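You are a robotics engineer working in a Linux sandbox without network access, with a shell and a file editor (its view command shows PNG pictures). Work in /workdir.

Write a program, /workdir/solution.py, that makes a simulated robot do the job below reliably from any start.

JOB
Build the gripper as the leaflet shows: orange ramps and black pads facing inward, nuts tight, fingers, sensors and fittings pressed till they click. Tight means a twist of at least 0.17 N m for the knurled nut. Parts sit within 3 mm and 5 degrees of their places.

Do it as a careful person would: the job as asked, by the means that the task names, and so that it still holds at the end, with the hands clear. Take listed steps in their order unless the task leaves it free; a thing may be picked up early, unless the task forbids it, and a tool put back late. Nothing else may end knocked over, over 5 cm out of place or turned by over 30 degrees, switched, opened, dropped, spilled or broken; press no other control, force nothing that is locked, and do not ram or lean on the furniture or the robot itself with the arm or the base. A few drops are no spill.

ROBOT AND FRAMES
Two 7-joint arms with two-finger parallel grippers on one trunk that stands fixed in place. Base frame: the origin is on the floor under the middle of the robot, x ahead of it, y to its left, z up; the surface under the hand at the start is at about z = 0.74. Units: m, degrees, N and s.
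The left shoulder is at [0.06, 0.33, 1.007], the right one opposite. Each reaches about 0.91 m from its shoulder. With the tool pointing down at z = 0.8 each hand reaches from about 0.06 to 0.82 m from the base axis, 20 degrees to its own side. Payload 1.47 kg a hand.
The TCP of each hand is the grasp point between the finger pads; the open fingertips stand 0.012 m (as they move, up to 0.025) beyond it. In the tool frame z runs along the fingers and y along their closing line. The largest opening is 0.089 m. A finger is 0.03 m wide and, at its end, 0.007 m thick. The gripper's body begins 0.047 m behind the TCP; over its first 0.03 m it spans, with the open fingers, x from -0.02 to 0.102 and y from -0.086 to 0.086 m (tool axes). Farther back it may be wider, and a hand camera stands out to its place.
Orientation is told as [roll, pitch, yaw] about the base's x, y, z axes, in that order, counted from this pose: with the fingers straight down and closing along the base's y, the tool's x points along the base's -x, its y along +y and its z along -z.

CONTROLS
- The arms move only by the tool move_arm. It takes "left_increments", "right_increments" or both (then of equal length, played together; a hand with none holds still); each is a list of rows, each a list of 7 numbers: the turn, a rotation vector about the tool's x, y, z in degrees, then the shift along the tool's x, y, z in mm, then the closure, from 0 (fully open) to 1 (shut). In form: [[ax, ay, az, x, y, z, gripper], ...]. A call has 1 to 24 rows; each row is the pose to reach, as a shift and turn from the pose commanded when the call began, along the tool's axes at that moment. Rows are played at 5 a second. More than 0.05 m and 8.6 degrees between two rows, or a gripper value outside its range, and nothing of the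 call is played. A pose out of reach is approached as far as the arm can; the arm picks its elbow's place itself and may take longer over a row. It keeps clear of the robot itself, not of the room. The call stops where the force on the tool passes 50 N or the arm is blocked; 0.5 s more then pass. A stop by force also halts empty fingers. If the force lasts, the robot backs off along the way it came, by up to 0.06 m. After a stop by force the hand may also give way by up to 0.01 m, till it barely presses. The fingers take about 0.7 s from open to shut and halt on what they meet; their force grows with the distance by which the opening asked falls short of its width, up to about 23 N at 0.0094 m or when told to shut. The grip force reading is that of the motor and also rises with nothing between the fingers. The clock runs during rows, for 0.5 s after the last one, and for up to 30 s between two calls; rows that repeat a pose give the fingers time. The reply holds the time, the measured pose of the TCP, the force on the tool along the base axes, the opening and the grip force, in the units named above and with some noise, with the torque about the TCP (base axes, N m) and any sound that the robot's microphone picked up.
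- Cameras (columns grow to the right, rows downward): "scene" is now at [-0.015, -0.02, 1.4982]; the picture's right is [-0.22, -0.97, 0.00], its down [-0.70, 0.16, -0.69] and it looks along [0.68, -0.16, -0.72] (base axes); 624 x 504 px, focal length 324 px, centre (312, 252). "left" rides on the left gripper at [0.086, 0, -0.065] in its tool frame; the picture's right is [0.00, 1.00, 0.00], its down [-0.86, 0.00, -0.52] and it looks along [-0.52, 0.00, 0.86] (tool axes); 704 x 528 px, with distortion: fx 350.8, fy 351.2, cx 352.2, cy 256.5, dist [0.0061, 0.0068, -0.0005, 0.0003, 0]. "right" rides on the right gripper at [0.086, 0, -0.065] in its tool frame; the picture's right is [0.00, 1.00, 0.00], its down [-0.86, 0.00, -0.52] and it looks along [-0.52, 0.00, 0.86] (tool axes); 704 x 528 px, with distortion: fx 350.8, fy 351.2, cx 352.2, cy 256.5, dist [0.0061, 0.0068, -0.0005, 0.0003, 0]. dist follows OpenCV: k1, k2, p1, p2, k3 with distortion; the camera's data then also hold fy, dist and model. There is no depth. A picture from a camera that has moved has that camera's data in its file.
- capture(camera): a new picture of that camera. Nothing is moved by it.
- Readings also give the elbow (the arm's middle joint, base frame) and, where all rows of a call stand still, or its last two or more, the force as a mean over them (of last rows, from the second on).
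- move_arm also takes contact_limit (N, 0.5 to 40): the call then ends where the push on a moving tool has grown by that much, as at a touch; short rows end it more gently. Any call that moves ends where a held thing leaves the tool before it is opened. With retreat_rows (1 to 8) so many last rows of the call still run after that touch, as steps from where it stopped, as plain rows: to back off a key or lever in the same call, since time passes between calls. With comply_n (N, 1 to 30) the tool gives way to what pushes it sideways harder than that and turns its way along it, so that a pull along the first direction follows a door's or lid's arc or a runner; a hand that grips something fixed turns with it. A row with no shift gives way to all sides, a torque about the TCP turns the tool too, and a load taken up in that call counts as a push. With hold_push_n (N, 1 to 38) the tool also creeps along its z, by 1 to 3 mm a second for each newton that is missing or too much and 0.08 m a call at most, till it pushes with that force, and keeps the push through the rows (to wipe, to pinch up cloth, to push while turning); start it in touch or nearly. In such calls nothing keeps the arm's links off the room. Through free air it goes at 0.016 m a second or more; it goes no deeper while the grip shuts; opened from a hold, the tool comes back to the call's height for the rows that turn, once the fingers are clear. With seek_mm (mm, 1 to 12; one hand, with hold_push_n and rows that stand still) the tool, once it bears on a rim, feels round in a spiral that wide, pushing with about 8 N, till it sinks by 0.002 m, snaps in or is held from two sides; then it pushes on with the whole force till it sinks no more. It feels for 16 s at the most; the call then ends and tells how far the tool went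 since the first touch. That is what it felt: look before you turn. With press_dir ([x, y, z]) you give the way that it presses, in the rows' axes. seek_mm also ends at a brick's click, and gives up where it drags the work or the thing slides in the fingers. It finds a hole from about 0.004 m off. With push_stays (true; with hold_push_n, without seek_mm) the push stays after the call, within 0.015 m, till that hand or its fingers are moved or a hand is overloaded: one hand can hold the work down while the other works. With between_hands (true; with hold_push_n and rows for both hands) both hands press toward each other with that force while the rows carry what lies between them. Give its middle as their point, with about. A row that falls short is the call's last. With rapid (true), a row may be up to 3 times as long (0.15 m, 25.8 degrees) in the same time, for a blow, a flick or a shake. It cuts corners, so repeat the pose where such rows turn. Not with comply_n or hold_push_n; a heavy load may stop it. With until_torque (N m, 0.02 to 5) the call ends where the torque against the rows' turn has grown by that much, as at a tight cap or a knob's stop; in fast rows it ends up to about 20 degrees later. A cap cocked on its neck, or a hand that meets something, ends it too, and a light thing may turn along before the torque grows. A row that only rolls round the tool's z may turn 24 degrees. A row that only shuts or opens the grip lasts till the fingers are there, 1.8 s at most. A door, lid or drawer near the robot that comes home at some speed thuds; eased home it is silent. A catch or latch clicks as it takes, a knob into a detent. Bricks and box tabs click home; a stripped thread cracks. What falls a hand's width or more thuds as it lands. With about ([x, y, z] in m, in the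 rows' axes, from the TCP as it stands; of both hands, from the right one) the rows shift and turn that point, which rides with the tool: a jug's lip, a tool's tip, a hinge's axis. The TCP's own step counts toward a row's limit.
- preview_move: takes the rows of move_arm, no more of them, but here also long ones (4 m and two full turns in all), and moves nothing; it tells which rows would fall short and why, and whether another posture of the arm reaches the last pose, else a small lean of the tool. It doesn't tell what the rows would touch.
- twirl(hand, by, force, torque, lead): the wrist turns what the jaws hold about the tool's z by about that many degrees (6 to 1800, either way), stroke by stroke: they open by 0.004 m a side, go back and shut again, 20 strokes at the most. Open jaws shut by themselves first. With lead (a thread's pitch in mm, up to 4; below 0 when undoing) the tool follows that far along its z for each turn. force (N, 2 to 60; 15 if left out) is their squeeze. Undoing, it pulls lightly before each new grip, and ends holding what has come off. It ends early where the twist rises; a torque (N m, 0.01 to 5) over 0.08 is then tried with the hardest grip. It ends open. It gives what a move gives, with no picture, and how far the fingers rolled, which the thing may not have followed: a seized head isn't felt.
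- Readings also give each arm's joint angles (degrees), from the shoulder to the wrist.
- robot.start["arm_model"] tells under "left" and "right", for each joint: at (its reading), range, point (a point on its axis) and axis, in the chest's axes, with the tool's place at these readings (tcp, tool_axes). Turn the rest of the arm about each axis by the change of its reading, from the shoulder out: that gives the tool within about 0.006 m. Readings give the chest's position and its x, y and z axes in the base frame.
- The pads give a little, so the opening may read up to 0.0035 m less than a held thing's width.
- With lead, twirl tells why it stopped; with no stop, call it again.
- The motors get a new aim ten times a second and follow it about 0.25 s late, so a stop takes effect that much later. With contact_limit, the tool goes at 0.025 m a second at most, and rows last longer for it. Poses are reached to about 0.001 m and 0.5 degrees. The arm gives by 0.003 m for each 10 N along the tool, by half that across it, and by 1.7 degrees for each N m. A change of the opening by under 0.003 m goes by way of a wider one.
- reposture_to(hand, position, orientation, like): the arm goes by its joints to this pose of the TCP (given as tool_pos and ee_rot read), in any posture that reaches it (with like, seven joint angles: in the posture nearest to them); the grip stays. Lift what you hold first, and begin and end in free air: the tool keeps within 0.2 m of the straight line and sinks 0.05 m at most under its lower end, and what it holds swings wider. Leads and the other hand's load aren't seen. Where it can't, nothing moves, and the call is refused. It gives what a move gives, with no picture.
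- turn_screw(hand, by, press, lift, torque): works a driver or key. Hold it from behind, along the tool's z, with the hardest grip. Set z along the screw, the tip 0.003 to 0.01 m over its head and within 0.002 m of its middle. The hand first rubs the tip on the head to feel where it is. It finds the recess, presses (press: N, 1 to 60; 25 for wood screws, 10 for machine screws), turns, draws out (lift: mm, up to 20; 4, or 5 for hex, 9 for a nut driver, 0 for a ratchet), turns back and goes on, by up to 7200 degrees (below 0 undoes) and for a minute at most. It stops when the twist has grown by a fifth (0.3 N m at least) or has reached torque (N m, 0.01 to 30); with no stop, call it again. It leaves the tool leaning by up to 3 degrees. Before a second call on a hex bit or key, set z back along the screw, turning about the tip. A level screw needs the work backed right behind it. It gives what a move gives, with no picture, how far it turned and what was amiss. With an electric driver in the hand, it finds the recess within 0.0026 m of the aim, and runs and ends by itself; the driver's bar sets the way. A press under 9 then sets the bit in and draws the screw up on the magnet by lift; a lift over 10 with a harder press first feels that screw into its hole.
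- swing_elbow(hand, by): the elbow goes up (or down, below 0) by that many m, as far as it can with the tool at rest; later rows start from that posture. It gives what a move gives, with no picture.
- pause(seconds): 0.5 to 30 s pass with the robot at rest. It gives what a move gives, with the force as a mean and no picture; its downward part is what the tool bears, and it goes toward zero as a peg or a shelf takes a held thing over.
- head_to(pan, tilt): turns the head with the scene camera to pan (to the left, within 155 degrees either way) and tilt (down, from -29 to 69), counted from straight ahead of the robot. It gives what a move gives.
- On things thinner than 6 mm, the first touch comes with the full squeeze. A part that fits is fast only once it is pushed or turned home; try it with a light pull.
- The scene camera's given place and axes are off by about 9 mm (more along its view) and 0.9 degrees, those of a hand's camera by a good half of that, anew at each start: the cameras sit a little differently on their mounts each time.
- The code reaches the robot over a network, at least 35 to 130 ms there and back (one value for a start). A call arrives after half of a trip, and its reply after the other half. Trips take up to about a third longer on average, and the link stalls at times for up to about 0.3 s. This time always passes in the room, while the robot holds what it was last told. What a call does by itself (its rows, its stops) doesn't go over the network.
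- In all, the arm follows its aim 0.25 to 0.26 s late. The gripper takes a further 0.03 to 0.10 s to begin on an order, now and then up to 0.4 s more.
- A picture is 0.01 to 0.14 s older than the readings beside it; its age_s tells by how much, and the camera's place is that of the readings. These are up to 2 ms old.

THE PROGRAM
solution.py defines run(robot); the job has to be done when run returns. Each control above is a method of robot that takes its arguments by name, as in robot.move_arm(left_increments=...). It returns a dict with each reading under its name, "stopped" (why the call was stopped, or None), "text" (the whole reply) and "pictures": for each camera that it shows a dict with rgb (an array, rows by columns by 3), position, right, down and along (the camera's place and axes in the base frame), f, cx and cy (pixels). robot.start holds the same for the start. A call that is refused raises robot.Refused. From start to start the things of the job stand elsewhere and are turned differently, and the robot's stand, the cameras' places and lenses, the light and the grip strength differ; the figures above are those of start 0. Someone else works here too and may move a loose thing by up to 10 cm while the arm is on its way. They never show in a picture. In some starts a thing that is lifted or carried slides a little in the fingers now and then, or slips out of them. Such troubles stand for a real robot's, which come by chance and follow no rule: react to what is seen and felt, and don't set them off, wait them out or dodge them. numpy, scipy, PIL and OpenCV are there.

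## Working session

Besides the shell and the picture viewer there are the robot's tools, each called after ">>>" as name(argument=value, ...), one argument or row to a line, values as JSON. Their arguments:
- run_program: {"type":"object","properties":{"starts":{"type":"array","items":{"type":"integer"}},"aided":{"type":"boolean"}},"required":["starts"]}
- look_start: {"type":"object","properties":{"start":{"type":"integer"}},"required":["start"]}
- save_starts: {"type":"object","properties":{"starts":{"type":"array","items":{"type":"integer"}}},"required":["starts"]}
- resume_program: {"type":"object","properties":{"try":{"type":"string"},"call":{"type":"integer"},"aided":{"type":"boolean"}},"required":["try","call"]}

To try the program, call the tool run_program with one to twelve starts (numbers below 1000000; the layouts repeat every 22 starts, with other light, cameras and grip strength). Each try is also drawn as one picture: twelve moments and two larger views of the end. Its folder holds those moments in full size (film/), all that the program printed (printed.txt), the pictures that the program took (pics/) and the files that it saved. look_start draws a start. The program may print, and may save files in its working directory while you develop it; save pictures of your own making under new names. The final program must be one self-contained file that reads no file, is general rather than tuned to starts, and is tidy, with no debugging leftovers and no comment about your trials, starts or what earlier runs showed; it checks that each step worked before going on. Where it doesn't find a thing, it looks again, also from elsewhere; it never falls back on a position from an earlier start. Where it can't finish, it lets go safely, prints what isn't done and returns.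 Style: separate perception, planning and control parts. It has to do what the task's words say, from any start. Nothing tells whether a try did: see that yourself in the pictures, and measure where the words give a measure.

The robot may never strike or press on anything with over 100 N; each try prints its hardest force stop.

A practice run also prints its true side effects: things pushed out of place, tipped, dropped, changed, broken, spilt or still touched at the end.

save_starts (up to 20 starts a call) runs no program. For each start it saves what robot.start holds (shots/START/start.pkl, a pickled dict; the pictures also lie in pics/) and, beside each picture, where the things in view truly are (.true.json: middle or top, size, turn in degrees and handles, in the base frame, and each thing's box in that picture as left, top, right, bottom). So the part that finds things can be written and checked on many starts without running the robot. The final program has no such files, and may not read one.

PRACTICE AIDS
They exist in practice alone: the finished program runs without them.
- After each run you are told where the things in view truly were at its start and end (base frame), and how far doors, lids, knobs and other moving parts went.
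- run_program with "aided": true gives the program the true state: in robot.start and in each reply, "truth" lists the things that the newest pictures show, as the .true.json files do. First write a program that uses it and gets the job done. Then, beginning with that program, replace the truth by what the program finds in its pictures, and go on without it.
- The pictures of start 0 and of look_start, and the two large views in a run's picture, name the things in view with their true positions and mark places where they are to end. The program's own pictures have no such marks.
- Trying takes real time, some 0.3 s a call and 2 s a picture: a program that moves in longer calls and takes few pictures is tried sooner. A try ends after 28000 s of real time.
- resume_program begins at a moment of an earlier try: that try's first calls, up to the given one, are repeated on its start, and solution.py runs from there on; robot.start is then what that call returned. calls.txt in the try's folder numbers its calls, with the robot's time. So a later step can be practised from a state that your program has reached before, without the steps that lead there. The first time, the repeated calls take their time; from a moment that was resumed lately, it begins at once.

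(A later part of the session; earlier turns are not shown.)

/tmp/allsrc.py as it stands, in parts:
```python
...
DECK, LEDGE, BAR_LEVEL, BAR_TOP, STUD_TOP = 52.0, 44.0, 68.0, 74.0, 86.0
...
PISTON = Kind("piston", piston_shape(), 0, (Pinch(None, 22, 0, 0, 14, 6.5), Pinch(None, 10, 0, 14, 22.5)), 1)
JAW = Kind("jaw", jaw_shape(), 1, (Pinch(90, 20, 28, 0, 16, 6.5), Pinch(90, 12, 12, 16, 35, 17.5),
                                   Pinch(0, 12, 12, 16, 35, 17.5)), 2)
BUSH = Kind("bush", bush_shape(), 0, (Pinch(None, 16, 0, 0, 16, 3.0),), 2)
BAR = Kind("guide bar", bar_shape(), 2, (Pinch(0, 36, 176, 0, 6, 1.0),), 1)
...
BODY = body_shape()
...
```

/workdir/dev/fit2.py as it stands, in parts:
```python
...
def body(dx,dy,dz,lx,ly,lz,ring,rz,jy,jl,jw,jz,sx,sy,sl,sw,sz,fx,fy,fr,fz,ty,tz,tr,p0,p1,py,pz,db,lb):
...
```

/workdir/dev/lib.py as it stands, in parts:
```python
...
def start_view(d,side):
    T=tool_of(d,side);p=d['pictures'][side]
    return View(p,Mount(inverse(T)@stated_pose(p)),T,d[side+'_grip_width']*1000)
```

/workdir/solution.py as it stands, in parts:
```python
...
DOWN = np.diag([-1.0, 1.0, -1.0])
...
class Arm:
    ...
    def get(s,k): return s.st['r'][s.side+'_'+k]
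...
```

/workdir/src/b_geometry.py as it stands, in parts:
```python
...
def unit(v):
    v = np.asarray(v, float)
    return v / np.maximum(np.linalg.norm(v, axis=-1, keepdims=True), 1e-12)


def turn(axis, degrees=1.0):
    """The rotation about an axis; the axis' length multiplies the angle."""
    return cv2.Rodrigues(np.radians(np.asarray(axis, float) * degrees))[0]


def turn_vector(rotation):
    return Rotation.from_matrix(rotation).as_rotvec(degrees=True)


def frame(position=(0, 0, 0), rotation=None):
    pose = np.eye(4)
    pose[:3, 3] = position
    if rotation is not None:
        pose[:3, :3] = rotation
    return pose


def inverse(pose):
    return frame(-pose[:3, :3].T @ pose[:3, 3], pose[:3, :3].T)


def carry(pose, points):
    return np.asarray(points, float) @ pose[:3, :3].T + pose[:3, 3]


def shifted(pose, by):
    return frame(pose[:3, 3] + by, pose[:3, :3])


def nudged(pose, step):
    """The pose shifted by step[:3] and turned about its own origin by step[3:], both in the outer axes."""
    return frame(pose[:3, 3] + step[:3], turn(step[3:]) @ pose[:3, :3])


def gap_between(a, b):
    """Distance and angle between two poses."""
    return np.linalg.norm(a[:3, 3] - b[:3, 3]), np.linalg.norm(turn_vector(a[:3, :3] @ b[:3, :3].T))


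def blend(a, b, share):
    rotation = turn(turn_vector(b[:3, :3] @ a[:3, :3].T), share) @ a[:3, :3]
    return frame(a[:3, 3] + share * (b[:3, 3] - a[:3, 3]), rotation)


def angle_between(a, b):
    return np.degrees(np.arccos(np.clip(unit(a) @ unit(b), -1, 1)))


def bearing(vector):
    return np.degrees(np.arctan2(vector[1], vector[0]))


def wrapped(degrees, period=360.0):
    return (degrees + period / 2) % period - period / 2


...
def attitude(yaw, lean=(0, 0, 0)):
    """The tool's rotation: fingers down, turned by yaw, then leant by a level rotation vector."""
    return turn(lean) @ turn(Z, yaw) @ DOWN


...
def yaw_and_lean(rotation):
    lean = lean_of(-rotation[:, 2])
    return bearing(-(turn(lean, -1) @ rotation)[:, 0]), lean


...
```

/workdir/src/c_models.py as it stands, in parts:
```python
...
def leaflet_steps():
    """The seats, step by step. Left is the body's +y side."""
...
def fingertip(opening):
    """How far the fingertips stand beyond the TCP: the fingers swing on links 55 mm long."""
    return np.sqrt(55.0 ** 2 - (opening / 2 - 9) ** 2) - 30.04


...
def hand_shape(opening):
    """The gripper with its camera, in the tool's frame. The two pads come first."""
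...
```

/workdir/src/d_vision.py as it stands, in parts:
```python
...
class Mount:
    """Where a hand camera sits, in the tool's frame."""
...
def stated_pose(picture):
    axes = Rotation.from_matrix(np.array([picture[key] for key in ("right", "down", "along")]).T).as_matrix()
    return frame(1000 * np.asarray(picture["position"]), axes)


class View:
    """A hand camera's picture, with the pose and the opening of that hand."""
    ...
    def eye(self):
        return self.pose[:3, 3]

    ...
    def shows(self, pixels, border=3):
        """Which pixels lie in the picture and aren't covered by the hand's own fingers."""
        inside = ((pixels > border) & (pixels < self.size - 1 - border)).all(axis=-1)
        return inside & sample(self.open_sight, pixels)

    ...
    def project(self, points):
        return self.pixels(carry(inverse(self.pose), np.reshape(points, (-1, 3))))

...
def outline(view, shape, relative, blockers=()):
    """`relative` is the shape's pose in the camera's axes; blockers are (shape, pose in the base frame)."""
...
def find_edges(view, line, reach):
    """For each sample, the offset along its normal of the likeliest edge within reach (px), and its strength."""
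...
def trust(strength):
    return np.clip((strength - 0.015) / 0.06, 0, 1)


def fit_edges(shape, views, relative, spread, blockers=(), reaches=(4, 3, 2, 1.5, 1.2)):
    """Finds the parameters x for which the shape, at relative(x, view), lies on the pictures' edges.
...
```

View /workdir/v/a.png

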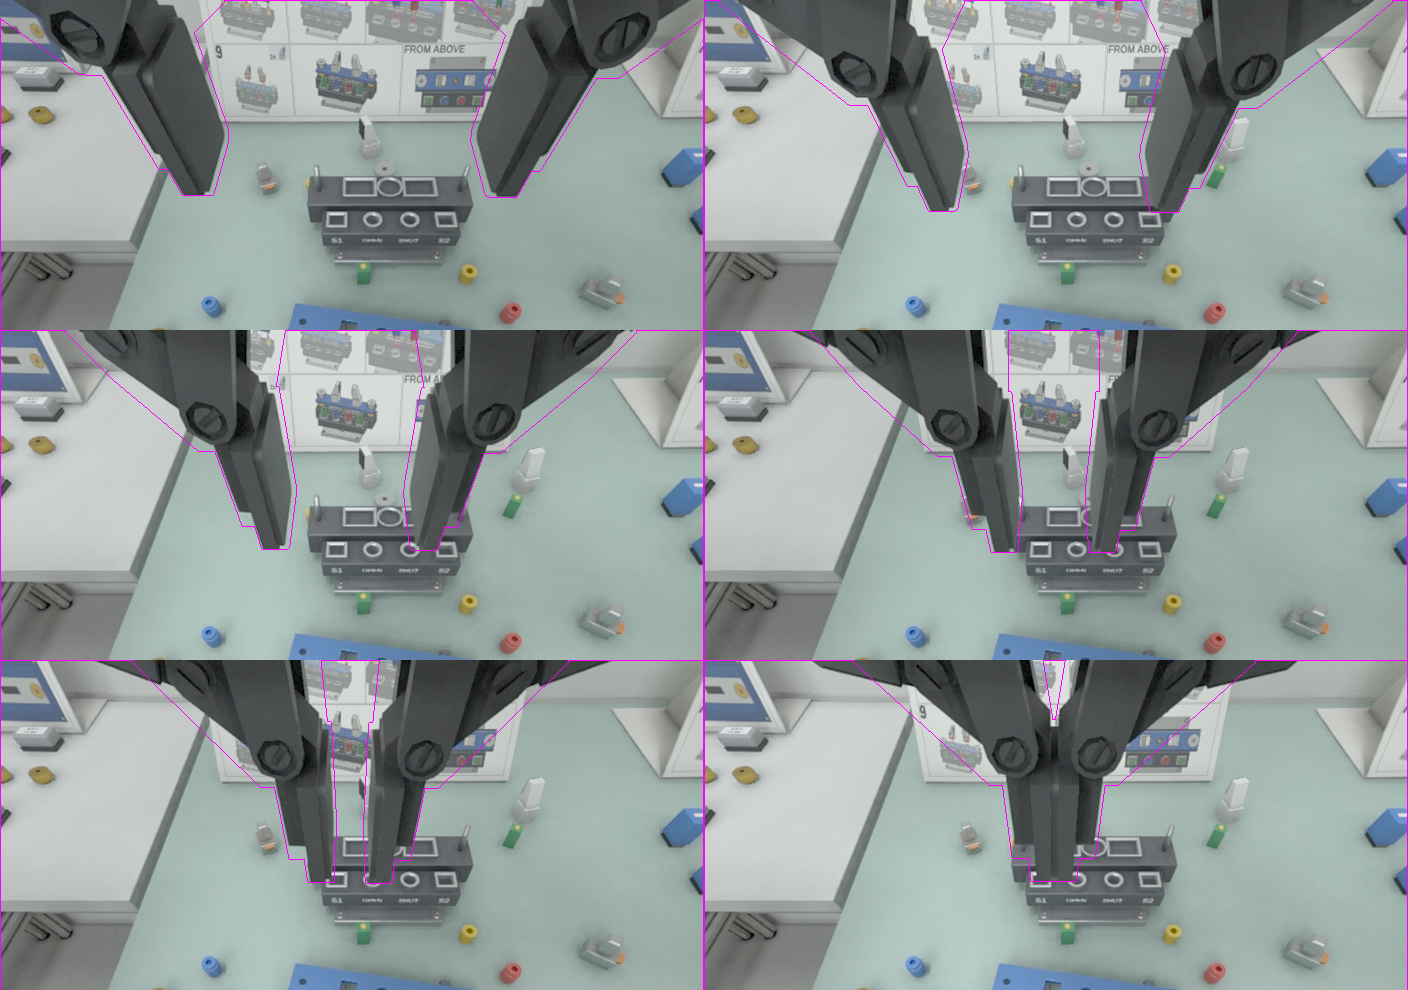

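```bash
cd /workdir; cat > src/e_body.py <<'E'


# ======================================================================================================================
# Perception: the body and the cameras
# ======================================================================================================================


def rim_template(yaw, cell):
    """The body from above: bright rims on black, without its mean."""
    fine, reach = 4, int(100 / cell)
    picture, area = (np.zeros((fine * (2 * reach + 1),) * 2, np.float32) for _ in range(2))

    def plan(points):
        return np.rint(fine * ((points @ turn(Z, yaw).T)[:, 1::-1] / cell + reach + 0.5) - 0.5).astype(np.int32)

    for solid in BODY.solids[2:4]:
        cv2.fillConvexPoly(area, cv2.convexHull(plan(solid.points)), 1)
    for solid in BODY.solids[4:]:
        if solid.points[:, 2].max() < BAR_LEVEL:
            hull = cv2.convexHull(plan(solid.points))
            filled = cv2.fillConvexPoly(np.zeros_like(area), hull, 1)
            picture += filled * cv2.polylines(np.zeros_like(area), [hull], True, 1, int(5.5 * fine / cell))
    picture, area = (cv2.resize(image, None, fx=1 / fine, fy=1 / fine, interpolation=cv2.INTER_AREA) for image in (picture, area))
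    return cv2.GaussianBlur(picture, (0, 0), 1.0), (area > 0.5).astype(np.float32)


def find_body(view, table, cell=2.0):
    """Searches one picture for the rims of the body. Returns its pose and the share of the rims' edges found there."""
    xs, ys = np.arange(250, 1000, cell), np.arange(-550, 550, cell)
    grid = np.stack([*np.meshgrid(xs, ys, indexing="ij"), np.full((len(xs), len(ys)), table + 54)], axis=-1)
    pixels = view.project(grid).reshape(len(xs), len(ys), 2)
    grey = np.log(cv2.remap(view.tones.mean(axis=2), pixels.astype(np.float32), None, cv2.INTER_LINEAR) + 12)
    ridges = np.where(view.shows(pixels), grey - cv2.GaussianBlur(grey, (0, 0), 3), 0).astype(np.float32)
    guesses = []
    for yaw in range(0, 360, 5):
        picture, area = rim_template(yaw, cell)
        kernel = (picture - cv2.GaussianBlur(picture, (0, 0), 3)) * area
        energy = cv2.filter2D(ridges ** 2, -1, area) + 0.01 * area.sum()
        match = cv2.filter2D(ridges, -1, kernel) / np.sqrt(energy * (kernel ** 2).sum())
        i, j = np.unravel_index(match.argmax(), match.shape)
        guesses.append((match[i, j], xs[i], ys[j], yaw))
    fits = []
    for _, x, y, yaw in sorted(guesses, reverse=True)[:4]:
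        guess = frame((x, y, table), turn(Z, yaw))
        step, _, support = fit_edges(BODY, [view], lambda p, v: inverse(v.pose) @ nudged(guess, np.r_[p[:3], 0, 0, p[3]]),
                                     (5, 5, 8, 3), reaches=(3, 3, 2, 2, 1.5, 1.2))
        pose = nudged(guess, np.r_[step[:3], 0, 0, step[3]])
        fits.append((support * len(outline(view, BODY, inverse(view.pose) @ pose).pixels) / len(BODY.samples), pose))
    support, pose = max(fits, key=lambda fit: fit[0])
    return pose, support
E
cat > /tmp/t.py <<'E'
import time
exec(open('/workdir/dev/lib.py').read())
out={}
for s in range(24):
    d=pickle.load(open(f'shots/{s}/start.pkl','rb'))
    res=[]
    for side in('left','right'):
        t=time.time();v=start_view(d,side);P,sup=find_body(v,740);res.append((sup,P))
        print(s,side,P[:3,3].round(0),round(bearing(P[:,0]),1),round(sup,2),round(time.time()-t,1),end=' | ')
    print();out[s]=max(res,key=lambda r:r[0])[1]
pickle.dump(out,open('dev/bodies0.pkl','wb'))
E
python /tmp/t.py
```

```text
0 left [623. -90. 738.] -0.8 0.64 1.4 | 0 right [629. -87. 741.] 0.2 0.94 1.4 | 
1 left [677.  14. 746.] -0.4 0.53 1.4 | 1 right [675.   5. 750.] -0.4 0.89 1.4 | 
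2 left [626. -90. 742.] -0.1 0.9 1.4 | 2 right [624. -94. 741.] -0.1 0.93 1.4 | 
3 left [633.  10. 747.] -1.1 0.9 1.5 | 3 right [624.  11. 742.] 0.5 0.88 1.4 | 
4 left [632. -41. 732.] -0.1 0.89 1.3 | 4 right [626. -43. 740.] -0.1 0.82 1.4 | 
5 left [630. -37. 738.] 0.3 0.94 1.4 | 5 right [624. -44. 737.] 0.1 0.75 1.3 | 
6 left [628.  10. 747.] 0.2 0.7 1.4 | 6 right [634.  17. 725.] 0.5 0.92 1.4 | 
7 left [ 627. -142.  734.] 0.0 0.93 1.5 | 7 right [ 633. -141.  734.] 0.0 0.95 1.5 | 
8 left [626. -86. 737.] 0.1 0.67 1.4 | 8 right [625. -94. 748.] -0.2 0.96 1.5 | 
9 left [630. -41. 748.] 0.5 0.86 1.5 | 9 right [631. -44. 741.] 0.2 0.79 1.4 | 
10 left [626. -83. 732.] 0.5 0.92 1.5 | 10 right [637. -88. 742.] -0.4 0.97 1.3 | 
11 left [633.   4. 731.] -0.3 0.94 1.3 | 11 right [622.  12. 741.] 0.3 0.94 1.3 | 
12 left [634.  60. 737.] -0.1 0.76 1.2 | 12 right [623.  58. 746.] -0.1 0.94 1.2 | 
13 left [626. -35. 734.] -0.0 0.83 1.2 | 13 right [630. -43. 745.] -0.1 0.71 1.4 | 
14 left [672.   9. 746.] -0.4 0.83 1.4 | 14 right [672.   7. 741.] -0.3 0.58 1.4 | 
15 left [629. -87. 732.] -0.5 0.73 1.4 | 15 right [622. -91. 740.] -0.3 0.94 1.4 | 
16 left [622. -90. 736.] -0.0 0.72 1.4 | 16 right [628. -94. 749.] 0.2 0.85 1.4 | 
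17 left [673.  11. 740.] -0.7 0.33 1.4 | 17 right [902.  -5. 738.] 129.8 0.32 1.4 | 
18 left [629.   3. 752.] -0.3 0.56 1.4 | 18 right [ 530. -552.  740.] 180.0 0.34 1.4 | 
19 left [622. -42. 746.] 0.1 0.86 1.4 | 19 right [621. -43. 742.] 0.2 0.94 1.5 | 
20 left [623.   6. 738.] -0.7 0.8 1.4 | 20 right [629.  14. 741.] 0.2 0.93 1.5 | 
21 left [634. -40. 730.] 0.1 0.91 1.3 | 21 right [620. -37. 731.] 0.3 0.94 1.5 | 
22 left [629. -93. 738.] -0.3 0.92 1.5 | 22 right [628. -92. 743.] 0.1 0.95 1.3 | 
23 left [682.  12. 741.] 0.1 0.53 1.4 | 23 right [672.   8. 741.] 1.1 0.79 1.5 | 
```

```bash
cd /workdir; python - <<'E'
s=open('src/e_body.py').read()
s=s.replace('''def find_body(view, table, cell=2.0):
    """Searches one picture for the rims of the body. Returns its pose and the share of the rims' edges found there."""
    xs, ys = np.arange(250, 1000, cell), np.arange(-550, 550, cell)
''','''def upright_step(step):
    """A step of x, y, z and yaw as one of all six."""
    return np.r_[step[:3], 0, 0, step[3]]


def find_body(view, table, near=None, cell=2.0):
    """Searches one picture for the rims of the body. Returns its pose and the share of the rims' edges found there."""
    if near is None:
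        xs, ys, yaws = np.arange(250, 1000, cell), np.arange(-550, 550, cell), range(0, 360, 5)
    else:
        xs, ys, yaws = *(near[i, 3] + np.arange(-124, 124, cell) for i in (0, 1)), [bearing(near[:, 0])]
''').replace("for yaw in range(0, 360, 5):\n        picture","for yaw in yaws:\n        picture")
s=s.replace("nudged(guess, np.r_[p[:3], 0, 0, p[3]])","nudged(guess, upright_step(p))").replace("nudged(guess, np.r_[step[:3], 0, 0, step[3]])","nudged(guess, upright_step(step))")
s=s.replace("reaches=(3, 3, 2, 2, 1.5, 1.2))","reaches=(5, 4, 3, 3, 2, 1.5, 1.2))")
s+='''

def calibrate(views, body):
    """Finds the body's pose and the cameras' true seats together, from pictures of the body all round.

    Returns the body's pose, and for each mount how many of its pictures agree with the result.
    """
    mounts = list(dict.fromkeys(view.mount for view in views))
    spread = np.r_[20, 20, 10, 3, np.tile((4, 4, 8, 1, 1, 1), len(mounts))]
    sightings = [(view, *find_body(view, body[2, 3], near=body)) for view in views]
    sightings = [(view, inverse(view.pose) @ pose) for view, pose, support in sightings if support > 0.4]

    def seat(x, mount):
        at = 4 + 6 * mounts.index(mount)
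        return mount.seat @ nudged(np.eye(4), x[at:at + 6])

    def relative(x, view):
        return inverse(view.tool @ seat(x, view.mount)) @ nudged(body, upright_step(x))

    def misses(x):
        points = BODY.samples[::12, :3]
        return np.concatenate([(view.pixels(carry(relative(x, view), points)) - view.pixels(carry(seen, points))).ravel()
                               for view, seen in sightings] + [x / spread])

    rough = least_squares(misses, np.zeros(len(spread)), loss="soft_l1").x
    fine = rough + fit_edges(BODY, views, lambda x, view: relative(rough + x, view), spread, reaches=(3, 2, 1.5, 1.2, 1.2))[0]
    body = nudged(body, upright_step(fine))
    for mount in mounts:
        mount.seat = seat(fine, mount)
    agreeing = [view.mount for view in views if edge_support(BODY, body, [view]) > 0.5]
    return body, {mount: agreeing.count(mount) for mount in mounts}
'''
open('src/e_body.py','w').write(s)
s=open('src/d_vision.py').read()
s+='''

def edge_support(shape, pose, views, blockers=()):
    """The share of the shape's visible edges that the pictures show at this pose."""
    found = [np.zeros(0)]
    for view in views:
        offsets, strength = find_edges(view, outline(view, shape, inverse(view.pose) @ pose, blockers), 1.5)
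        found.append(trust(strength) * (np.abs(offsets) < 1.2))
    found = np.concatenate(found)
    return found.sum() / max(len(found), 20)
'''
open('src/d_vision.py','w').write(s)
E
cat > src/g_space.py <<'E'


# ======================================================================================================================
# Planning: reach, free space and routes
# ======================================================================================================================

ARM_LENGTH, WRIST_BACK, WRIST_ASIDE = 634.0, 247.0, 76.0
ROLL_MIDDLE, ROLL_RANGE = 157.0, 142.0
LEAFLET_SLOPE = 0.4  # how far the leaflet leans back for each mm of height, at the least


class Reach:
    """Which tool poses one arm can take, and which way round its wrist gets from one to the next."""

    def __init__(self, side, shoulder):
        self.sign, self.shoulder = (1 if side == "right" else -1), np.asarray(shoulder, float)

    def stretch(self, pose):
        """The distance from the shoulder to the wrist."""
        way = pose[:3, 3] - WRIST_BACK * pose[:3, 2] - self.shoulder
        along = way @ pose[:3, 2]
        return np.hypot(along, np.linalg.norm(way - along * pose[:3, 2]) - WRIST_ASIDE)

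    def middle_yaw(self, pose):
        return bearing(pose[:3, 3] - WRIST_BACK * pose[:3, 2] - self.shoulder) - self.sign * ROLL_MIDDLE

    def roll(self, pose):
        """How far the last joint is from the middle of its range."""
        return self.sign * wrapped(self.middle_yaw(pose) - yaw_and_lean(pose[:3, :3])[0])

    def allows(self, pose):
        return 200 < self.stretch(pose) < ARM_LENGTH and abs(self.roll(pose)) < ROLL_RANGE

    def between(self, a, b, step=40.0, roll=None):
        """Poses from a (left out) to b in even steps. `roll` is the last joint's reading at a, where known."""
        (yaw_a, lean_a), (yaw_b, lean_b) = yaw_and_lean(a[:3, :3]), yaw_and_lean(b[:3, :3])
        near_a = self.middle_yaw(a) - self.sign * (self.roll(a) if roll is None else roll)
        near_b = self.middle_yaw(b) - self.sign * self.roll(b)
        yaw_a, yaw_b = near_a + wrapped(yaw_a - near_a), near_b + wrapped(yaw_b - near_b)
        swing = abs(yaw_b - yaw_a) + np.linalg.norm(lean_b - lean_a)
        count = max(1, int(np.ceil(max(np.linalg.norm(b[:3, 3] - a[:3, 3]) / step, swing / 8.0))))
        return [frame(a[:3, 3] + s * (b[:3, 3] - a[:3, 3]), attitude(yaw_a + s * (yaw_b - yaw_a), lean_a + s * (lean_b - lean_a)))
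                for s in np.arange(1, count + 1) / count]


class Space:
    """What a hand and its load must keep clear of: the table, the leaflet, known things and other clutter."""

    def __init__(self, floor, leaflet, things=(), clutter=np.zeros((0, 3))):
        self.floor, self.leaflet, self.things = floor, leaflet, list(things)
        self.points = np.vstack([clutter] + [carry(pose, shape.wires) for shape, pose in self.things])
        self.top = self.points[:, 2].max(initial=floor)

    def headroom(self, shape, pose):
        return carry(pose, shape.points)[:, 2].min() - self.floor

    def gap(self, shape, pose, enough=15.0):
        """The shape's distance from everything but the table, up to `enough`."""
        corners = carry(pose, shape.points)
        gap = min(enough, (self.leaflet + LEAFLET_SLOPE * (corners[:, 2] - self.floor) - corners[:, 0]).min())
        low, high = corners.min(axis=0) - enough, corners.max(axis=0) + enough
        if low[2] > self.top:
            return gap
        near = carry(inverse(pose), self.points[((self.points > low) & (self.points < high)).all(axis=1)])
        if len(near):
            gap = min(gap, shape.distance(near).min())
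        for other, place in self.things:
            local = carry(inverse(place), corners)
            local = local[np.linalg.norm(local - other.middle, axis=1) < other.radius + gap]
            if len(local):
                gap = min(gap, other.distance(local).min())
        return gap

    def clear(self, shapes, pose, margin):
        """`shapes` are (shape, its pose in the tool's frame)."""
        return all(self.headroom(shape, pose @ held) >= margin and self.gap(shape, pose @ held, margin + 1) >= margin
                   for shape, held in shapes)


def route(reach, space, shapes, start, goal, roll=None, margin=14.0):
    """Waypoints from start to goal: straight if that is free, else over the lowest free level. None if there is none."""
    def free(waypoints):
        poses = reach.between(start, waypoints[0], 12, roll)
        for a, b in zip(waypoints, waypoints[1:]):
            poses += reach.between(a, b, 12)
        ends = [min(np.linalg.norm(pose[:2, 3] - end[:2, 3]) + gap_between(pose, end)[1] for end in (start, goal)) for pose in poses]
        return all(reach.stretch(pose) < ARM_LENGTH + 8 and space.clear(shapes, pose, min(margin, 2 + end / 2))
                   for pose, end in zip(poses, ends))

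    if free([goal]):
        return [goal]
    for rise in (0, 25, 50, 80, 120):
        level = max(start[2, 3], goal[2, 3]) + rise
        for inward in (0, 40):
            above = [shifted(end, (level - end[2, 3]) * Z - inward * unit((end[:3, 3] - reach.shoulder) * (1, 1, 0)))
                     for end in (start, goal)]
            if free(above + [goal]):
                return above + [goal]
    return None


SIGHT = unit((-0.42, 0, 0.91))  # a line of sight, in the tool's frame, that passes well clear of the fingers
CAMERA = np.array([86.0, 0.0, -65.0])


def viewpoints(reach, space, target, heading, slant, distance, opening=FULL_OPENING):
    """Tool poses that look at a point, the best first: along a bearing, slanting from the vertical by about so much."""
    options = itertools.product(range(-90, 91, 15), range(-5, 50, 5), (0, 25, 50, 90))
    for aside, tried, back in sorted(options, key=lambda o: abs(o[0]) / 2 + abs(o[1] - slant) + o[2] / 3):
        across = turn(Z, heading + aside) @ Y
        rotation = attitude(heading + aside, across * (angle_between(SIGHT, Z) - tried))
        pose = frame(target - rotation @ ((distance + back) * SIGHT + CAMERA), rotation)
        if reach.allows(pose) and space.clear([(hand_shape(round(opening)), np.eye(4))], pose, 15):
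            yield pose
E
cat > src/i_control.py <<'E'


# ======================================================================================================================
# Control
# ======================================================================================================================

ROWS_PER_CALL = 20


class Trouble(Exception):
    """A step didn't work out; the job may try it again."""


class Rig:
    """The robot with its latest readings."""

    def __init__(self, robot):
        self.robot, self.readings = robot, robot.start
        self.arms = [Arm(self, side) for side in ("left", "right")]

    def call(self, name, **arguments):
        try:
            self.readings = getattr(self.robot, name)(**arguments)
        except self.robot.Refused as refusal:
            raise Trouble(f"{name} was refused: {refusal}") from None
        return self.readings


class Arm:
    """One arm. Rows count from the commanded pose, which is followed here as `aim`."""

    def __init__(self, rig, side):
        self.rig, self.side = rig, side
        start = rig.robot.start
        shoulder = np.asarray(start["chest position"]) + start["arm_model"][side]["point"][0] @ np.asarray(start["chest axes"])
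        self.reach = Reach(side, 1000 * shoulder)
        self.aim, self.closure = self.pose, 0.0
        self.mount = Mount(inverse(self.pose) @ stated_pose(start["pictures"][side]))

    def reading(self, name):
        return np.asarray(self.rig.readings[f"{self.side}_{name}"], float)

    @property
    def pose(self):
        return frame(1000 * self.reading("tool_pos"), Rotation.from_euler("xyz", self.reading("ee_rot"), degrees=True).as_matrix() @ DOWN)

    @property
    def opening(self):
        return 1000 * float(self.reading("grip_width"))

    @property
    def roll(self):
        return float(self.reading("joint angles")[6])

    def rows(self, poses):
        steps = [inverse(self.aim) @ pose for pose in poses]
        return {f"{self.side}_increments": [np.r_[turn_vector(step[:3, :3]), step[:3, 3], self.closure].tolist() for step in steps]}

    def play(self, poses, **options):
        """Plays poses that lie a row apart. Returns the last reply."""
        for first in range(0, len(poses), ROWS_PER_CALL):
            batch = poses[first:first + ROWS_PER_CALL]
            reply = self.rig.call("move_arm", **self.rows(batch), **options)
            if reply["stopped"] or gap_between(batch[-1], self.pose)[0] > 20:
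                self.aim = self.pose
                break
            self.aim = batch[-1]
        return reply

    def through(self, waypoints, step=40.0):
        poses, roll = [self.aim], self.roll
        for waypoint in waypoints:
            poses += self.reach.between(poses[-1], waypoint, step, roll)
            roll = None
        return poses[1:]

    def go(self, waypoints, step=40.0):
        """Moves through free air and comes to rest."""
        goal = waypoints[-1]
        reply = self.play(self.through(waypoints, step) + [goal] * 2)
        distance, angle = gap_between(goal, self.pose)
        if reply["stopped"] or distance > 4 or angle > 2.5:
            self.aim = self.pose
            raise Trouble(f"the {self.side} hand didn't arrive ({reply['stopped'] or 'out of reach'})")
        self.aim = blend(self.aim, self.pose, 0.4)

    def set_opening(self, opening):
        """Takes effect with the next rows."""
        self.closure = float(np.clip(1 - opening / FULL_OPENING, 0, 1))

    def look(self):
        picture = self.rig.robot.capture(camera=self.side)["pictures"][self.side]
        return View(picture, self.mount, self.pose, self.opening)
E
cat > dev/s1.py <<'E'

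import pickle
def run(robot):
    rig=Rig(robot);log=[]
    left,right=rig.arms
    def snap(arm,tag):
        c=robot.capture(camera=arm.side);p=c['pictures'][arm.side]
        log.append(dict(tag=tag,side=arm.side,pic={**p,'rgb':cv2.imencode('.png',p['rgb'])[1]},tool=arm.pose,opening=arm.opening,truth=c.get('truth'),joints=arm.reading('joint angles')))
        return View(p,arm.mount,arm.pose,arm.opening)
    def park(arm):
        s=arm.reach.sign
        arm.go([frame((330,-s*450,1020),attitude(-s*90))])
    table=740;hand=[(hand_shape(89),np.eye(4))]
    park(left)
    right.go([frame((500,-80,1000),attitude(-15))])
    body,sup=find_body(snap(right,'first'),table);print(body[:3,3],sup)
    views=[]
    for arm in (right,left):
        s=arm.reach.sign
        space=Space(table+90,body[0,3]+180+36)
        for tag,t,h,sl,d in [('wide',(-110,-130,0),0,15,290),('near',(-15,0,54),-10,25,180),('wide',(-40,-230,0),-60,25,290),('near',(-15,0,54),-90,25,180),('wide',(70,-130,0),-170,20,270),('near',(-15,0,54),-180,25,180),('near',(-15,0,54),-270,25,180),('wide',(0,-130,0),-270,30,280)]:
            target=body[:3,3]+np.array(t)*(1,s,1)
            pose=next(viewpoints(arm.reach,space,target,s*h,sl,d))
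            r=route(arm.reach,space,hand,arm.aim,pose,arm.roll)
            try: arm.go(r or [pose])
            except Trouble as e: print('TROUBLE',e,rig.readings['text'][-300:])
            y,l=yaw_and_lean(pose[:3,:3])
            print(arm.side,tag,r and len(r),pose[:3,3].round(),round(y),l.round(),'roll',round(arm.reach.roll(pose)),'st',round(arm.reach.stretch(pose)),arm.reading('joint angles').round(),(arm.pose-pose)[:3,3].round(1))
            v=snap(arm,tag)
            if tag=='near': views.append(v)
        park(arm)
    seats=[a.mount.seat for a in rig.arms]
    pickle.dump((log,seats,body),open('log.pkl','wb'))
    body,ok=calibrate(views,body)
    print(body[:3,3],bearing(body[:,0]),list(ok.values()),[(inverse(s)@a.mount.seat)[:3,3].round(2) for s,a in zip(seats,rig.arms)])
E
cat > build.sh <<'E'
#!/bin/bash
# build.sh [extra files]: concatenates src/*.py and the extras into solution.py
cd /workdir; cat src/*.py "$@" > solution.py; python -c "import ast;ast.parse(open('solution.py').read())"; wc -l solution.py
E
chmod +x build.sh; ./build.sh dev/s1.py
```

```text
872 solution.py
```

>>> run_program(
  starts=[7],
  aided=true,
)

```text
start 7: the program ran to its end; ended at 65 s after 39 calls; force stops 0; side effects: none; picture: runs/008_start7/film.png
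truly, at the start (base frame, m): brass piston middle [0.476, 0.085, 0.752], turned 53.0 degrees; guide bar middle [0.478, -0.128, 0.757], turned -99.0 degrees; sliding jaw middle [0.683, 0.008, 0.758], turned 23.0 degrees; spacer bush middle [0.678, -0.05, 0.748], turned -141.0 degrees; sliding jaw middle [0.526, -0.357, 0.758], turned 57.0 degrees; spacer bush middle [0.55, -0.224, 0.748], turned -173.0 degrees; gripper finger middle [0.75, -0.122, 0.766], turned -70.0 degrees; knurled nut middle [0.462, 0.024, 0.748], turned -131.0 degrees; jaw sensor middle [0.547, -0.112, 0.754], turned -86.0 degrees; blue air fitting middle [0.508, 0.038, 0.753], turned 49.0 degrees; gripper finger middle [0.742, -0.332, 0.766], turned -166.0 degrees; knurled nut middle [0.701, -0.141, 0.748], turned 100.0 degrees; jaw sensor middle [0.689, -0.302, 0.754], turned 63.0 degrees; red air fitting middle [0.501, -0.255, 0.753], turned 40.0 degrees; yellow fuse plug middle [0.55, -0.51, 0.753], turned -90.0 degrees; blue relay middle [0.62, -0.51, 0.76], turned -90.0 degrees
truly, at the end (base frame, m): brass piston middle [0.476, 0.085, 0.752], turned 53.0 degrees; guide bar middle [0.478, -0.128, 0.757], turned -99.0 degrees; sliding jaw middle [0.683, 0.008, 0.758], turned 23.0 degrees; spacer bush middle [0.678, -0.05, 0.748], turned -141.0 degrees; sliding jaw middle [0.526, -0.357, 0.758], turned 57.0 degrees; spacer bush middle [0.55, -0.224, 0.748], turned -173.0 degrees; gripper finger middle [0.75, -0.122, 0.766], turned -70.0 degrees; knurled nut middle [0.462, 0.024, 0.748], turned -131.0 degrees; jaw sensor middle [0.547, -0.112, 0.754], turned -86.0 degrees; blue air fitting middle [0.508, 0.038, 0.753], turned 49.0 degrees; gripper finger middle [0.742, -0.332, 0.766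], turned -166.0 degrees; knurled nut middle [0.701, -0.141, 0.748], turned 100.0 degrees; jaw sensor middle [0.689, -0.302, 0.754], turned 63.0 degrees; red air fitting middle [0.501, -0.255, 0.753], turned 40.0 degrees; brown fuse plug middle [0.485, -0.57, 0.753], turned -90.0 degrees; yellow fuse plug middle [0.55, -0.51, 0.753], turned -90.0 degrees
[ 633.71779745 -141.14866303  734.17211606] 0.9554951190948486
right wide 1 [ 522. -271.  936.] -15 [ 3.  9. -0.] roll -136 st 468 [ 116.  -34.  -97.  109.  -29.   77. -136.] [ 0.2 -0.1 -0.5]
right near 1 [ 629. -143.  887.] -10 [-0. -0.  0.] roll -129 st 537 [ 153.  -48. -116.   88.  -45.   72. -126.] [ 0.2  1.1 -0.8]
right wide 1 [ 576. -340.  932.] -60 [-0. -0.  0.] roll -98 st 472 [ 117.  -26. -110.  109.  -27.   64. -102.] [-0.2 -0.4 -0. ]
right near 1 [ 619. -151.  887.] -90 [-0. -0.  0.] roll -49 st 526 [ 156.  -39. -126.   93.  -34.   66.  -51.] [-0.   0.5 -0.6]
right wide 1 [ 716. -269.  916.] -170 [ 1. -5.  0.] roll 18 st 582 [ 157.  -44. -137.   75.  -30.   68.   10.] [-0.6 -0.4  0. ]
right near 1 [ 609. -141.  887.] -180 [-0.  0.  0.] roll 42 st 521 [ 161.  -35. -132.   95.  -28.   63.   37.] [-0.2  1.1 -0. ]
right near 1 [ 619. -131.  887.] 90 [ 0.  0. -0.] roll 133 st 532 [ 161.  -38. -130.   92.  -32.   65.  129.] [ 0.3 -0.4  0.2]
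right wide 1 [ 634. -320.  920.] 90 [ 5.  0. -0.] roll 112 st 523 [ 136.  -33. -125.   95.  -24.   66.  105.] [-0.6 -0.8 -0.3]
left wide 1 [522. -11. 936.] 0 [ 0. 10. -0.] roll -123 st 564 [  44.   29.  -13.   82.   12.   78. -151.] [-0.1 -0.6 -0. ]
left near 1 [ 612. -142.  887.] 10 [  2. -10.   0.] roll -104 st 634 [  50.   56.  -15.   48.    4.   70. -129.] [0.6 0.5 1.2]
left wide 1 [576.  57. 932.] 60 [ 0. -0.  0.] roll -69 st 535 [  51.   26.  -28.   91.   13.   66. -100.] [ 1.2 -0.5  0.6]
left near 1 [ 619. -114.  883.] 90 [-10.   0.   0.] roll -31 st 623 [ 47.  54. -21.  54.  27.  70. -64.] [-0.2 -0.3  1.2]
left wide 1 [700. -10. 916.] 170 [ -2. -10.   0.] roll 42 st 626 [ 47.  56. -39.  52.  31.  71.   7.] [ 0.1 -0.1 -0.4]
left near 1 [ 592. -141.  883.] 180 [ -0. -10.   0.] roll 67 st 614 [ 66.  56. -43.  59.  30.  68.  30.] [-0.1 -0.8 -0.9]
left near 1 [ 625. -118.  884.] -105 [-20.   5.   0.] roll 130 st 624 [ 50.  59. -39.  51.  54.  77.  90.] [ 1.   0.3 -0.2]
left wide 1 [634.  37. 920.] -90 [-5.  0.  0.] roll 138 st 579 [ 59.  46. -54.  75.  42.  76.  95.] [-1.6  0.9  0.6]
[ 629.99569438 -140.1496375   739.5010514 ] 0.2812554998559098 [4, 4] [array([ 0.14,  0.49, -6.94]), array([-0.09, -1.38, -7.61])]
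```

```bash
cd /workdir; cat >> dev/lib.py <<'E'
def load_log(path):
    log,seats,body=pickle.load(open(path,'rb'))
    mounts=dict(left=Mount(seats[0]),right=Mount(seats[1]));views=[]
    for e in log:
        v=View({**e['pic'],'rgb':cv2.imdecode(e['pic']['rgb'],1)},mounts[e['side']],e['tool'],e['opening']);v.tag=e['tag'];v.side=e['side'];v.truth=e['truth'];views.append(v)
    return views,mounts,body
E
cat > /tmp/t.py <<'E'
import time
exec(open('/workdir/dev/lib.py').read())
for sel in (lambda v:True, lambda v:v.side=='left', lambda v:v.side=='right'):
    views,mounts,body=load_log('runs/008_start7/log.pkl');s0={k:m.seat for k,m in mounts.items()}
    t=time.time();B,ok=calibrate([v for v in views if sel(v)],body)
    print(B[:3,3],bearing(B[:,0]),list(ok.values()),time.time()-t,[((inverse(s0[k])@m.seat)[:3,3],turn_vector((inverse(s0[k])@m.seat)[:3,:3])) for k,m in mounts.items()])
    for v in views:
        if sel(v):
            x,c,s=fit_edges(BODY,[v],lambda x,v:inverse(v.pose)@nudged(B,np.r_[x[:2],0,0,0,x[2]]),(3,3,2),reaches=(2,1.2));print(x,round(s,2),end='')
    print()
cv2.imwrite('v/a.png',grid([cv2.resize(v.rgb[::-1,::-1,::-1],None,fx=.55,fy=.55,interpolation=cv2.INTER_AREA) for v in views[1:]],4))
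E
python /tmp/t.py
```

```text
[ 629.98 -140.2   739.66] -0.0065328534632769115 [9, 8] 1.3005292415618896 [(array([ 1.25,  0.73, -7.04]), array([-0.55,  0.37, -0.14])), (array([ 0.48, -1.29, -7.78]), array([-0.12, -0.08, -0.  ]))]
[ 0.05 -0.02 -0.06] 0.96[-0.19 -0.02 -0.1 ] 0.97[-0.11  0.    0.  ] 0.99[ 0.31 -0.24 -0.18] 1.0[-0.03 -0.16 -0.04] 0.99[ 0.09  0.04 -0.03] 0.96[-0.03 -0.03 -0.09] 1.0[-0.01 -0.02 -0.08] 1.0[-0.08 -0.13 -0.08] 0.93[-0.15 -0.04  0.09] 0.95[0.18 0.16 0.06] 1.0[0.05 0.32 0.13] 1.0[ 0.1  -0.    0.12] 0.99[-0.08 -0.09  0.06] 0.83[-0.05  0.1   0.11] 1.0[0.16 0.13 0.04] 0.92[-0.01  0.19  0.  ] 0.92
[ 630.07 -140.13  739.55] 0.12535391061708465 [8] 0.5474278926849365 [(array([ 1.23,  0.62, -6.91]), array([-0.56,  0.37, -0.19])), (array([0., 0., 0.]), array([0., 0., 0.]))]
[-0.15 -0.04  0.01] 0.95[ 0.1   0.09 -0.01] 1.0[0.14 0.29 0.05] 1.0[ 0.04 -0.09  0.03] 0.99[-0.01 -0.18 -0.02] 0.83[-0.11  0.07  0.02] 1.0[ 0.03  0.03 -0.06] 0.92[-0.01  0.09 -0.08] 0.92
[ 629.94 -140.25  740.79] -0.06387769261960456 [9] 0.5526230335235596 [(array([0., 0., 0.]), array([0., 0., 0.])), (array([ 0.49, -0.66, -8.77]), array([-0.1 , -0.08, -0.01]))]
[ 0.04  0.06 -0.  ] 0.96[-0.01 -0.01 -0.04] 0.97[-0.08  0.07  0.06] 0.99[ 0.35 -0.14 -0.13] 1.0[ 0.02 -0.1   0.02] 0.99[0.05 0.07 0.03] 0.96[ 0.02  0.02 -0.02] 1.0[ 0.02  0.02 -0.02] 1.0[-0.05 -0.25 -0.02] 0.93
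```

View /workdir/v/a.png

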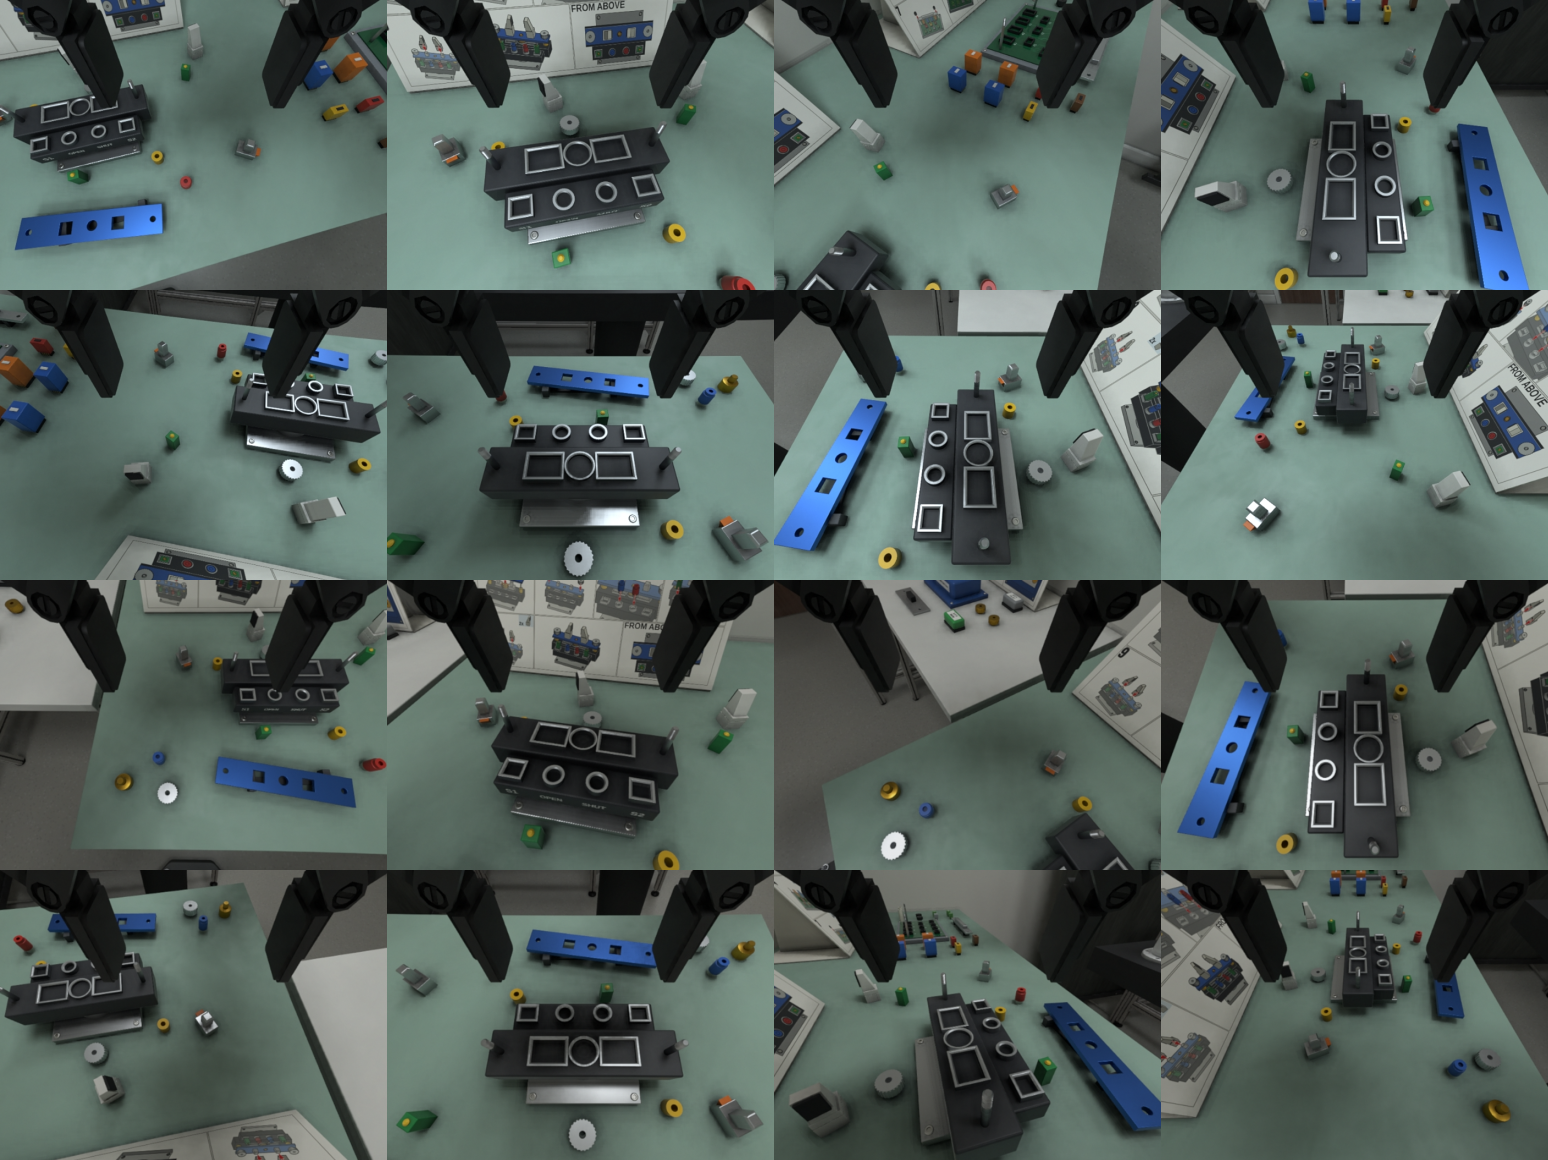

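```bash
cd /workdir; python - <<'E'
exec(open('/workdir/dev/lib.py').read())
views,mounts,body=load_log('runs/008_start7/log.pkl');B,ok=calibrate(views,body)
open('dev/seat7.py','w').write('\nSEATS=%r\n'%{k:m.seat.round(6).tolist() for k,m in mounts.items()})
E
cat > dev/x.py <<'E'

import pickle,re
np.set_printoptions(precision=2,suppress=True,linewidth=200)
class Lab:
    def __init__(s,robot):
        s.robot=robot
        if 'arm_model' not in robot.start:
            robot.start['arm_model']={'left':{'point':[[.06,.33,0]]},'right':{'point':[[.06,-.33,0]]}}
            robot.start['pictures']={k:dict(right=X,down=Y,along=Z,position=X) for k in('left','right')}
        s.rig=Rig(robot);s.L,s.R=s.rig.arms;s.body=frame((630,-140,740));s.log=[]
        for a in s.rig.arms: a.mount.seat=np.array(SEATS[a.side])
        s.seats={x.name:x for st in leaflet_steps() for x in st}
    def say(s,a,tag,ref=None):
        r=s.rig.readings;t=r['text']
        extra=[l for l in t.split('\n') if not re.match(r'(time|left_|right_|chest|head pan|left joints|right joints|truth)',l)]
        p=a.pose if ref is None else inverse(s.body)@a.pose@ref
        print(f"{tag}: t={r['time']} p={p[:3,3]} F={a.reading('ft_force')} M={a.reading('moment')} w={a.opening:.1f} g={a.reading('grip_force')} stop={r['stopped']} {' / '.join(extra)[:400]}")
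    def go(s,a,*w,step=40):
        r=a.play(a.through(list(w),step)+[w[-1]]*2)
        if r['stopped']: s.say(a,'STOPPED')
    def over(s,a,p,z=900):
        s.go(a,shifted(a.aim,Z*max(0,z-a.aim[2,3])),shifted(p,Z*max(0,z-p[2,3])),p)
    def park(s,a):
        g=a.reach.sign;s.over(a,frame((330,-g*450,1020),attitude(-g*90)))
    def look(s,a,tag):
        v=a.look();s.log.append(dict(tag=tag,side=a.side,pic=dict(rgb=cv2.imencode('.png',v.rgb)[1],f=v.focal[0],fy=v.focal[1],cx=v.centre[0],cy=v.centre[1],dist=v.distortion),tool=a.pose,opening=a.opening,truth=None))
        pickle.dump((s.log,[x.mount.seat for x in s.rig.arms],s.body),open('log.pkl','wb'));return v
    def pick(s,a,kind,xy,yaw,toolyaw,pinch=0,z=740):
        """toolyaw: in the part frame; returns the part's pose in the tool"""
        pn=kind.pinches[pinch];P=frame((*xy,z),turn(Z,yaw))
        H=frame((0,0,pn.tips+fingertip(pn.width)),attitude(toolyaw))
        a.set_opening(60);s.over(a,shifted(P@H,Z*65))
        v=s.look(a,'hover '+kind.name)
        n=3 if kind.symmetry else 2
        st=lambda x:np.r_[x[:2],0,0,0,x[2] if n==3 else 0]
        x,c,sup=fit_edges(kind.shape,[v],lambda x,v:inverse(v.pose)@nudged(P,st(x)),(2,2,3)[:n],[(BODY,s.body)])
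        P=nudged(P,st(x));print(kind.name,'seen',x,round(sup,2),'roll',a.roll)
        a.set_opening(pn.width+10);s.go(a,shifted(P@H,Z*20));s.go(a,P@H,step=8)
        print(' at grasp err',(a.pose-P@H)[:3,3],turn_vector(a.pose[:3,:3]@(P@H)[:3,:3].T))
        a.set_opening(0);a.play([a.aim]*4);s.say(a,' shut')
        held=inverse(a.pose)@P;print(' held',held[:3,3]);held=frame((held[0,3],0,held[2,3]),inverse(H)[:3,:3])
        s.go(a,shifted(a.aim,Z*60));s.say(a,' lifted')
        return held
    def inhand(s,a,kind,held):
        v=s.look(a,'held '+kind.name)
        st=lambda x:np.r_[x[:3],0,x[3],0]
        x,c,sup=fit_edges(kind.shape,[v],lambda x,v:inverse(v.mount.seat)@nudged(held,st(x)),(2,1,2,3),[(BODY,s.body)]*0)
        print(' in hand',x,np.sqrt(np.diag(c)),round(sup,2));return v
    def hover(s,a,name,held,flip=0,off=(0,0),up=4):
        seat=s.seats[name];G=shifted(s.body@seat.pose,(*off,0))@frame(rotation=turn(Z,flip))@inverse(held)
        s.over(a,shifted(G,Z*(seat.depth+25)),z=920);s.inhand(a,seat.kind,held)
        s.go(a,shifted(G,Z*(seat.depth+up)),step=8);print(' hover err',(a.pose-G)[:2,3],turn_vector(a.pose[:3,:3]@G[:3,:3].T),'roll',a.roll)
        return G
    def lower(s,a,G,held,limit=6,beyond=3,**kw):
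        r=a.play(a.through([shifted(G,-Z*beyond)],3),contact_limit=limit,**kw);s.say(a,' lowered',held);return r
    def release(s,a,width):
        a.set_opening(width+10);a.play([a.aim]*3);s.say(a,' opened');s.go(a,shifted(a.aim,Z*60))
def jaw_xy(c,yaw): return np.array(c)-2.8*np.array([np.cos(np.radians(yaw)),np.sin(np.radians(yaw))])
E
cat > dev/x1.py <<'E'
def run(robot):
    s=Lab(robot);L,R=s.L,s.R
    s.park(R)
    h=s.pick(L,PISTON,(476,85),0,180)
    G=s.hover(L,'piston',h);s.lower(L,G,h);s.release(L,22)
    h=s.pick(L,JAW,jaw_xy((683,8),203),203,-90,pinch=2)
    G=s.hover(L,'left jaw',h);s.lower(L,G,h);s.release(L,12)
    s.park(L)
    h=s.pick(R,JAW,jaw_xy((526,-357),237),237,0)
    G=s.hover(R,'right jaw',h);s.lower(R,G,h);s.release(R,20)
    h=s.pick(R,BUSH,(550,-224),0,-90)
    G=s.hover(R,'right bush',h);s.lower(R,G,h);s.release(R,16)
    s.park(R)
    h=s.pick(L,BUSH,(678,-50),0,180)
    G=s.hover(L,'left bush',h);s.lower(L,G,h);s.release(L,16)
    s.park(L)
    h=s.pick(R,BAR,(478,-128),-9,-90,z=754)
    G=s.hover(R,'guide bar',h);s.lower(R,G,h);s.release(R,36)
    s.look(R,'end')
E
./build.sh dev/seat7.py dev/x.py dev/x1.py
```

```text
916 solution.py
```

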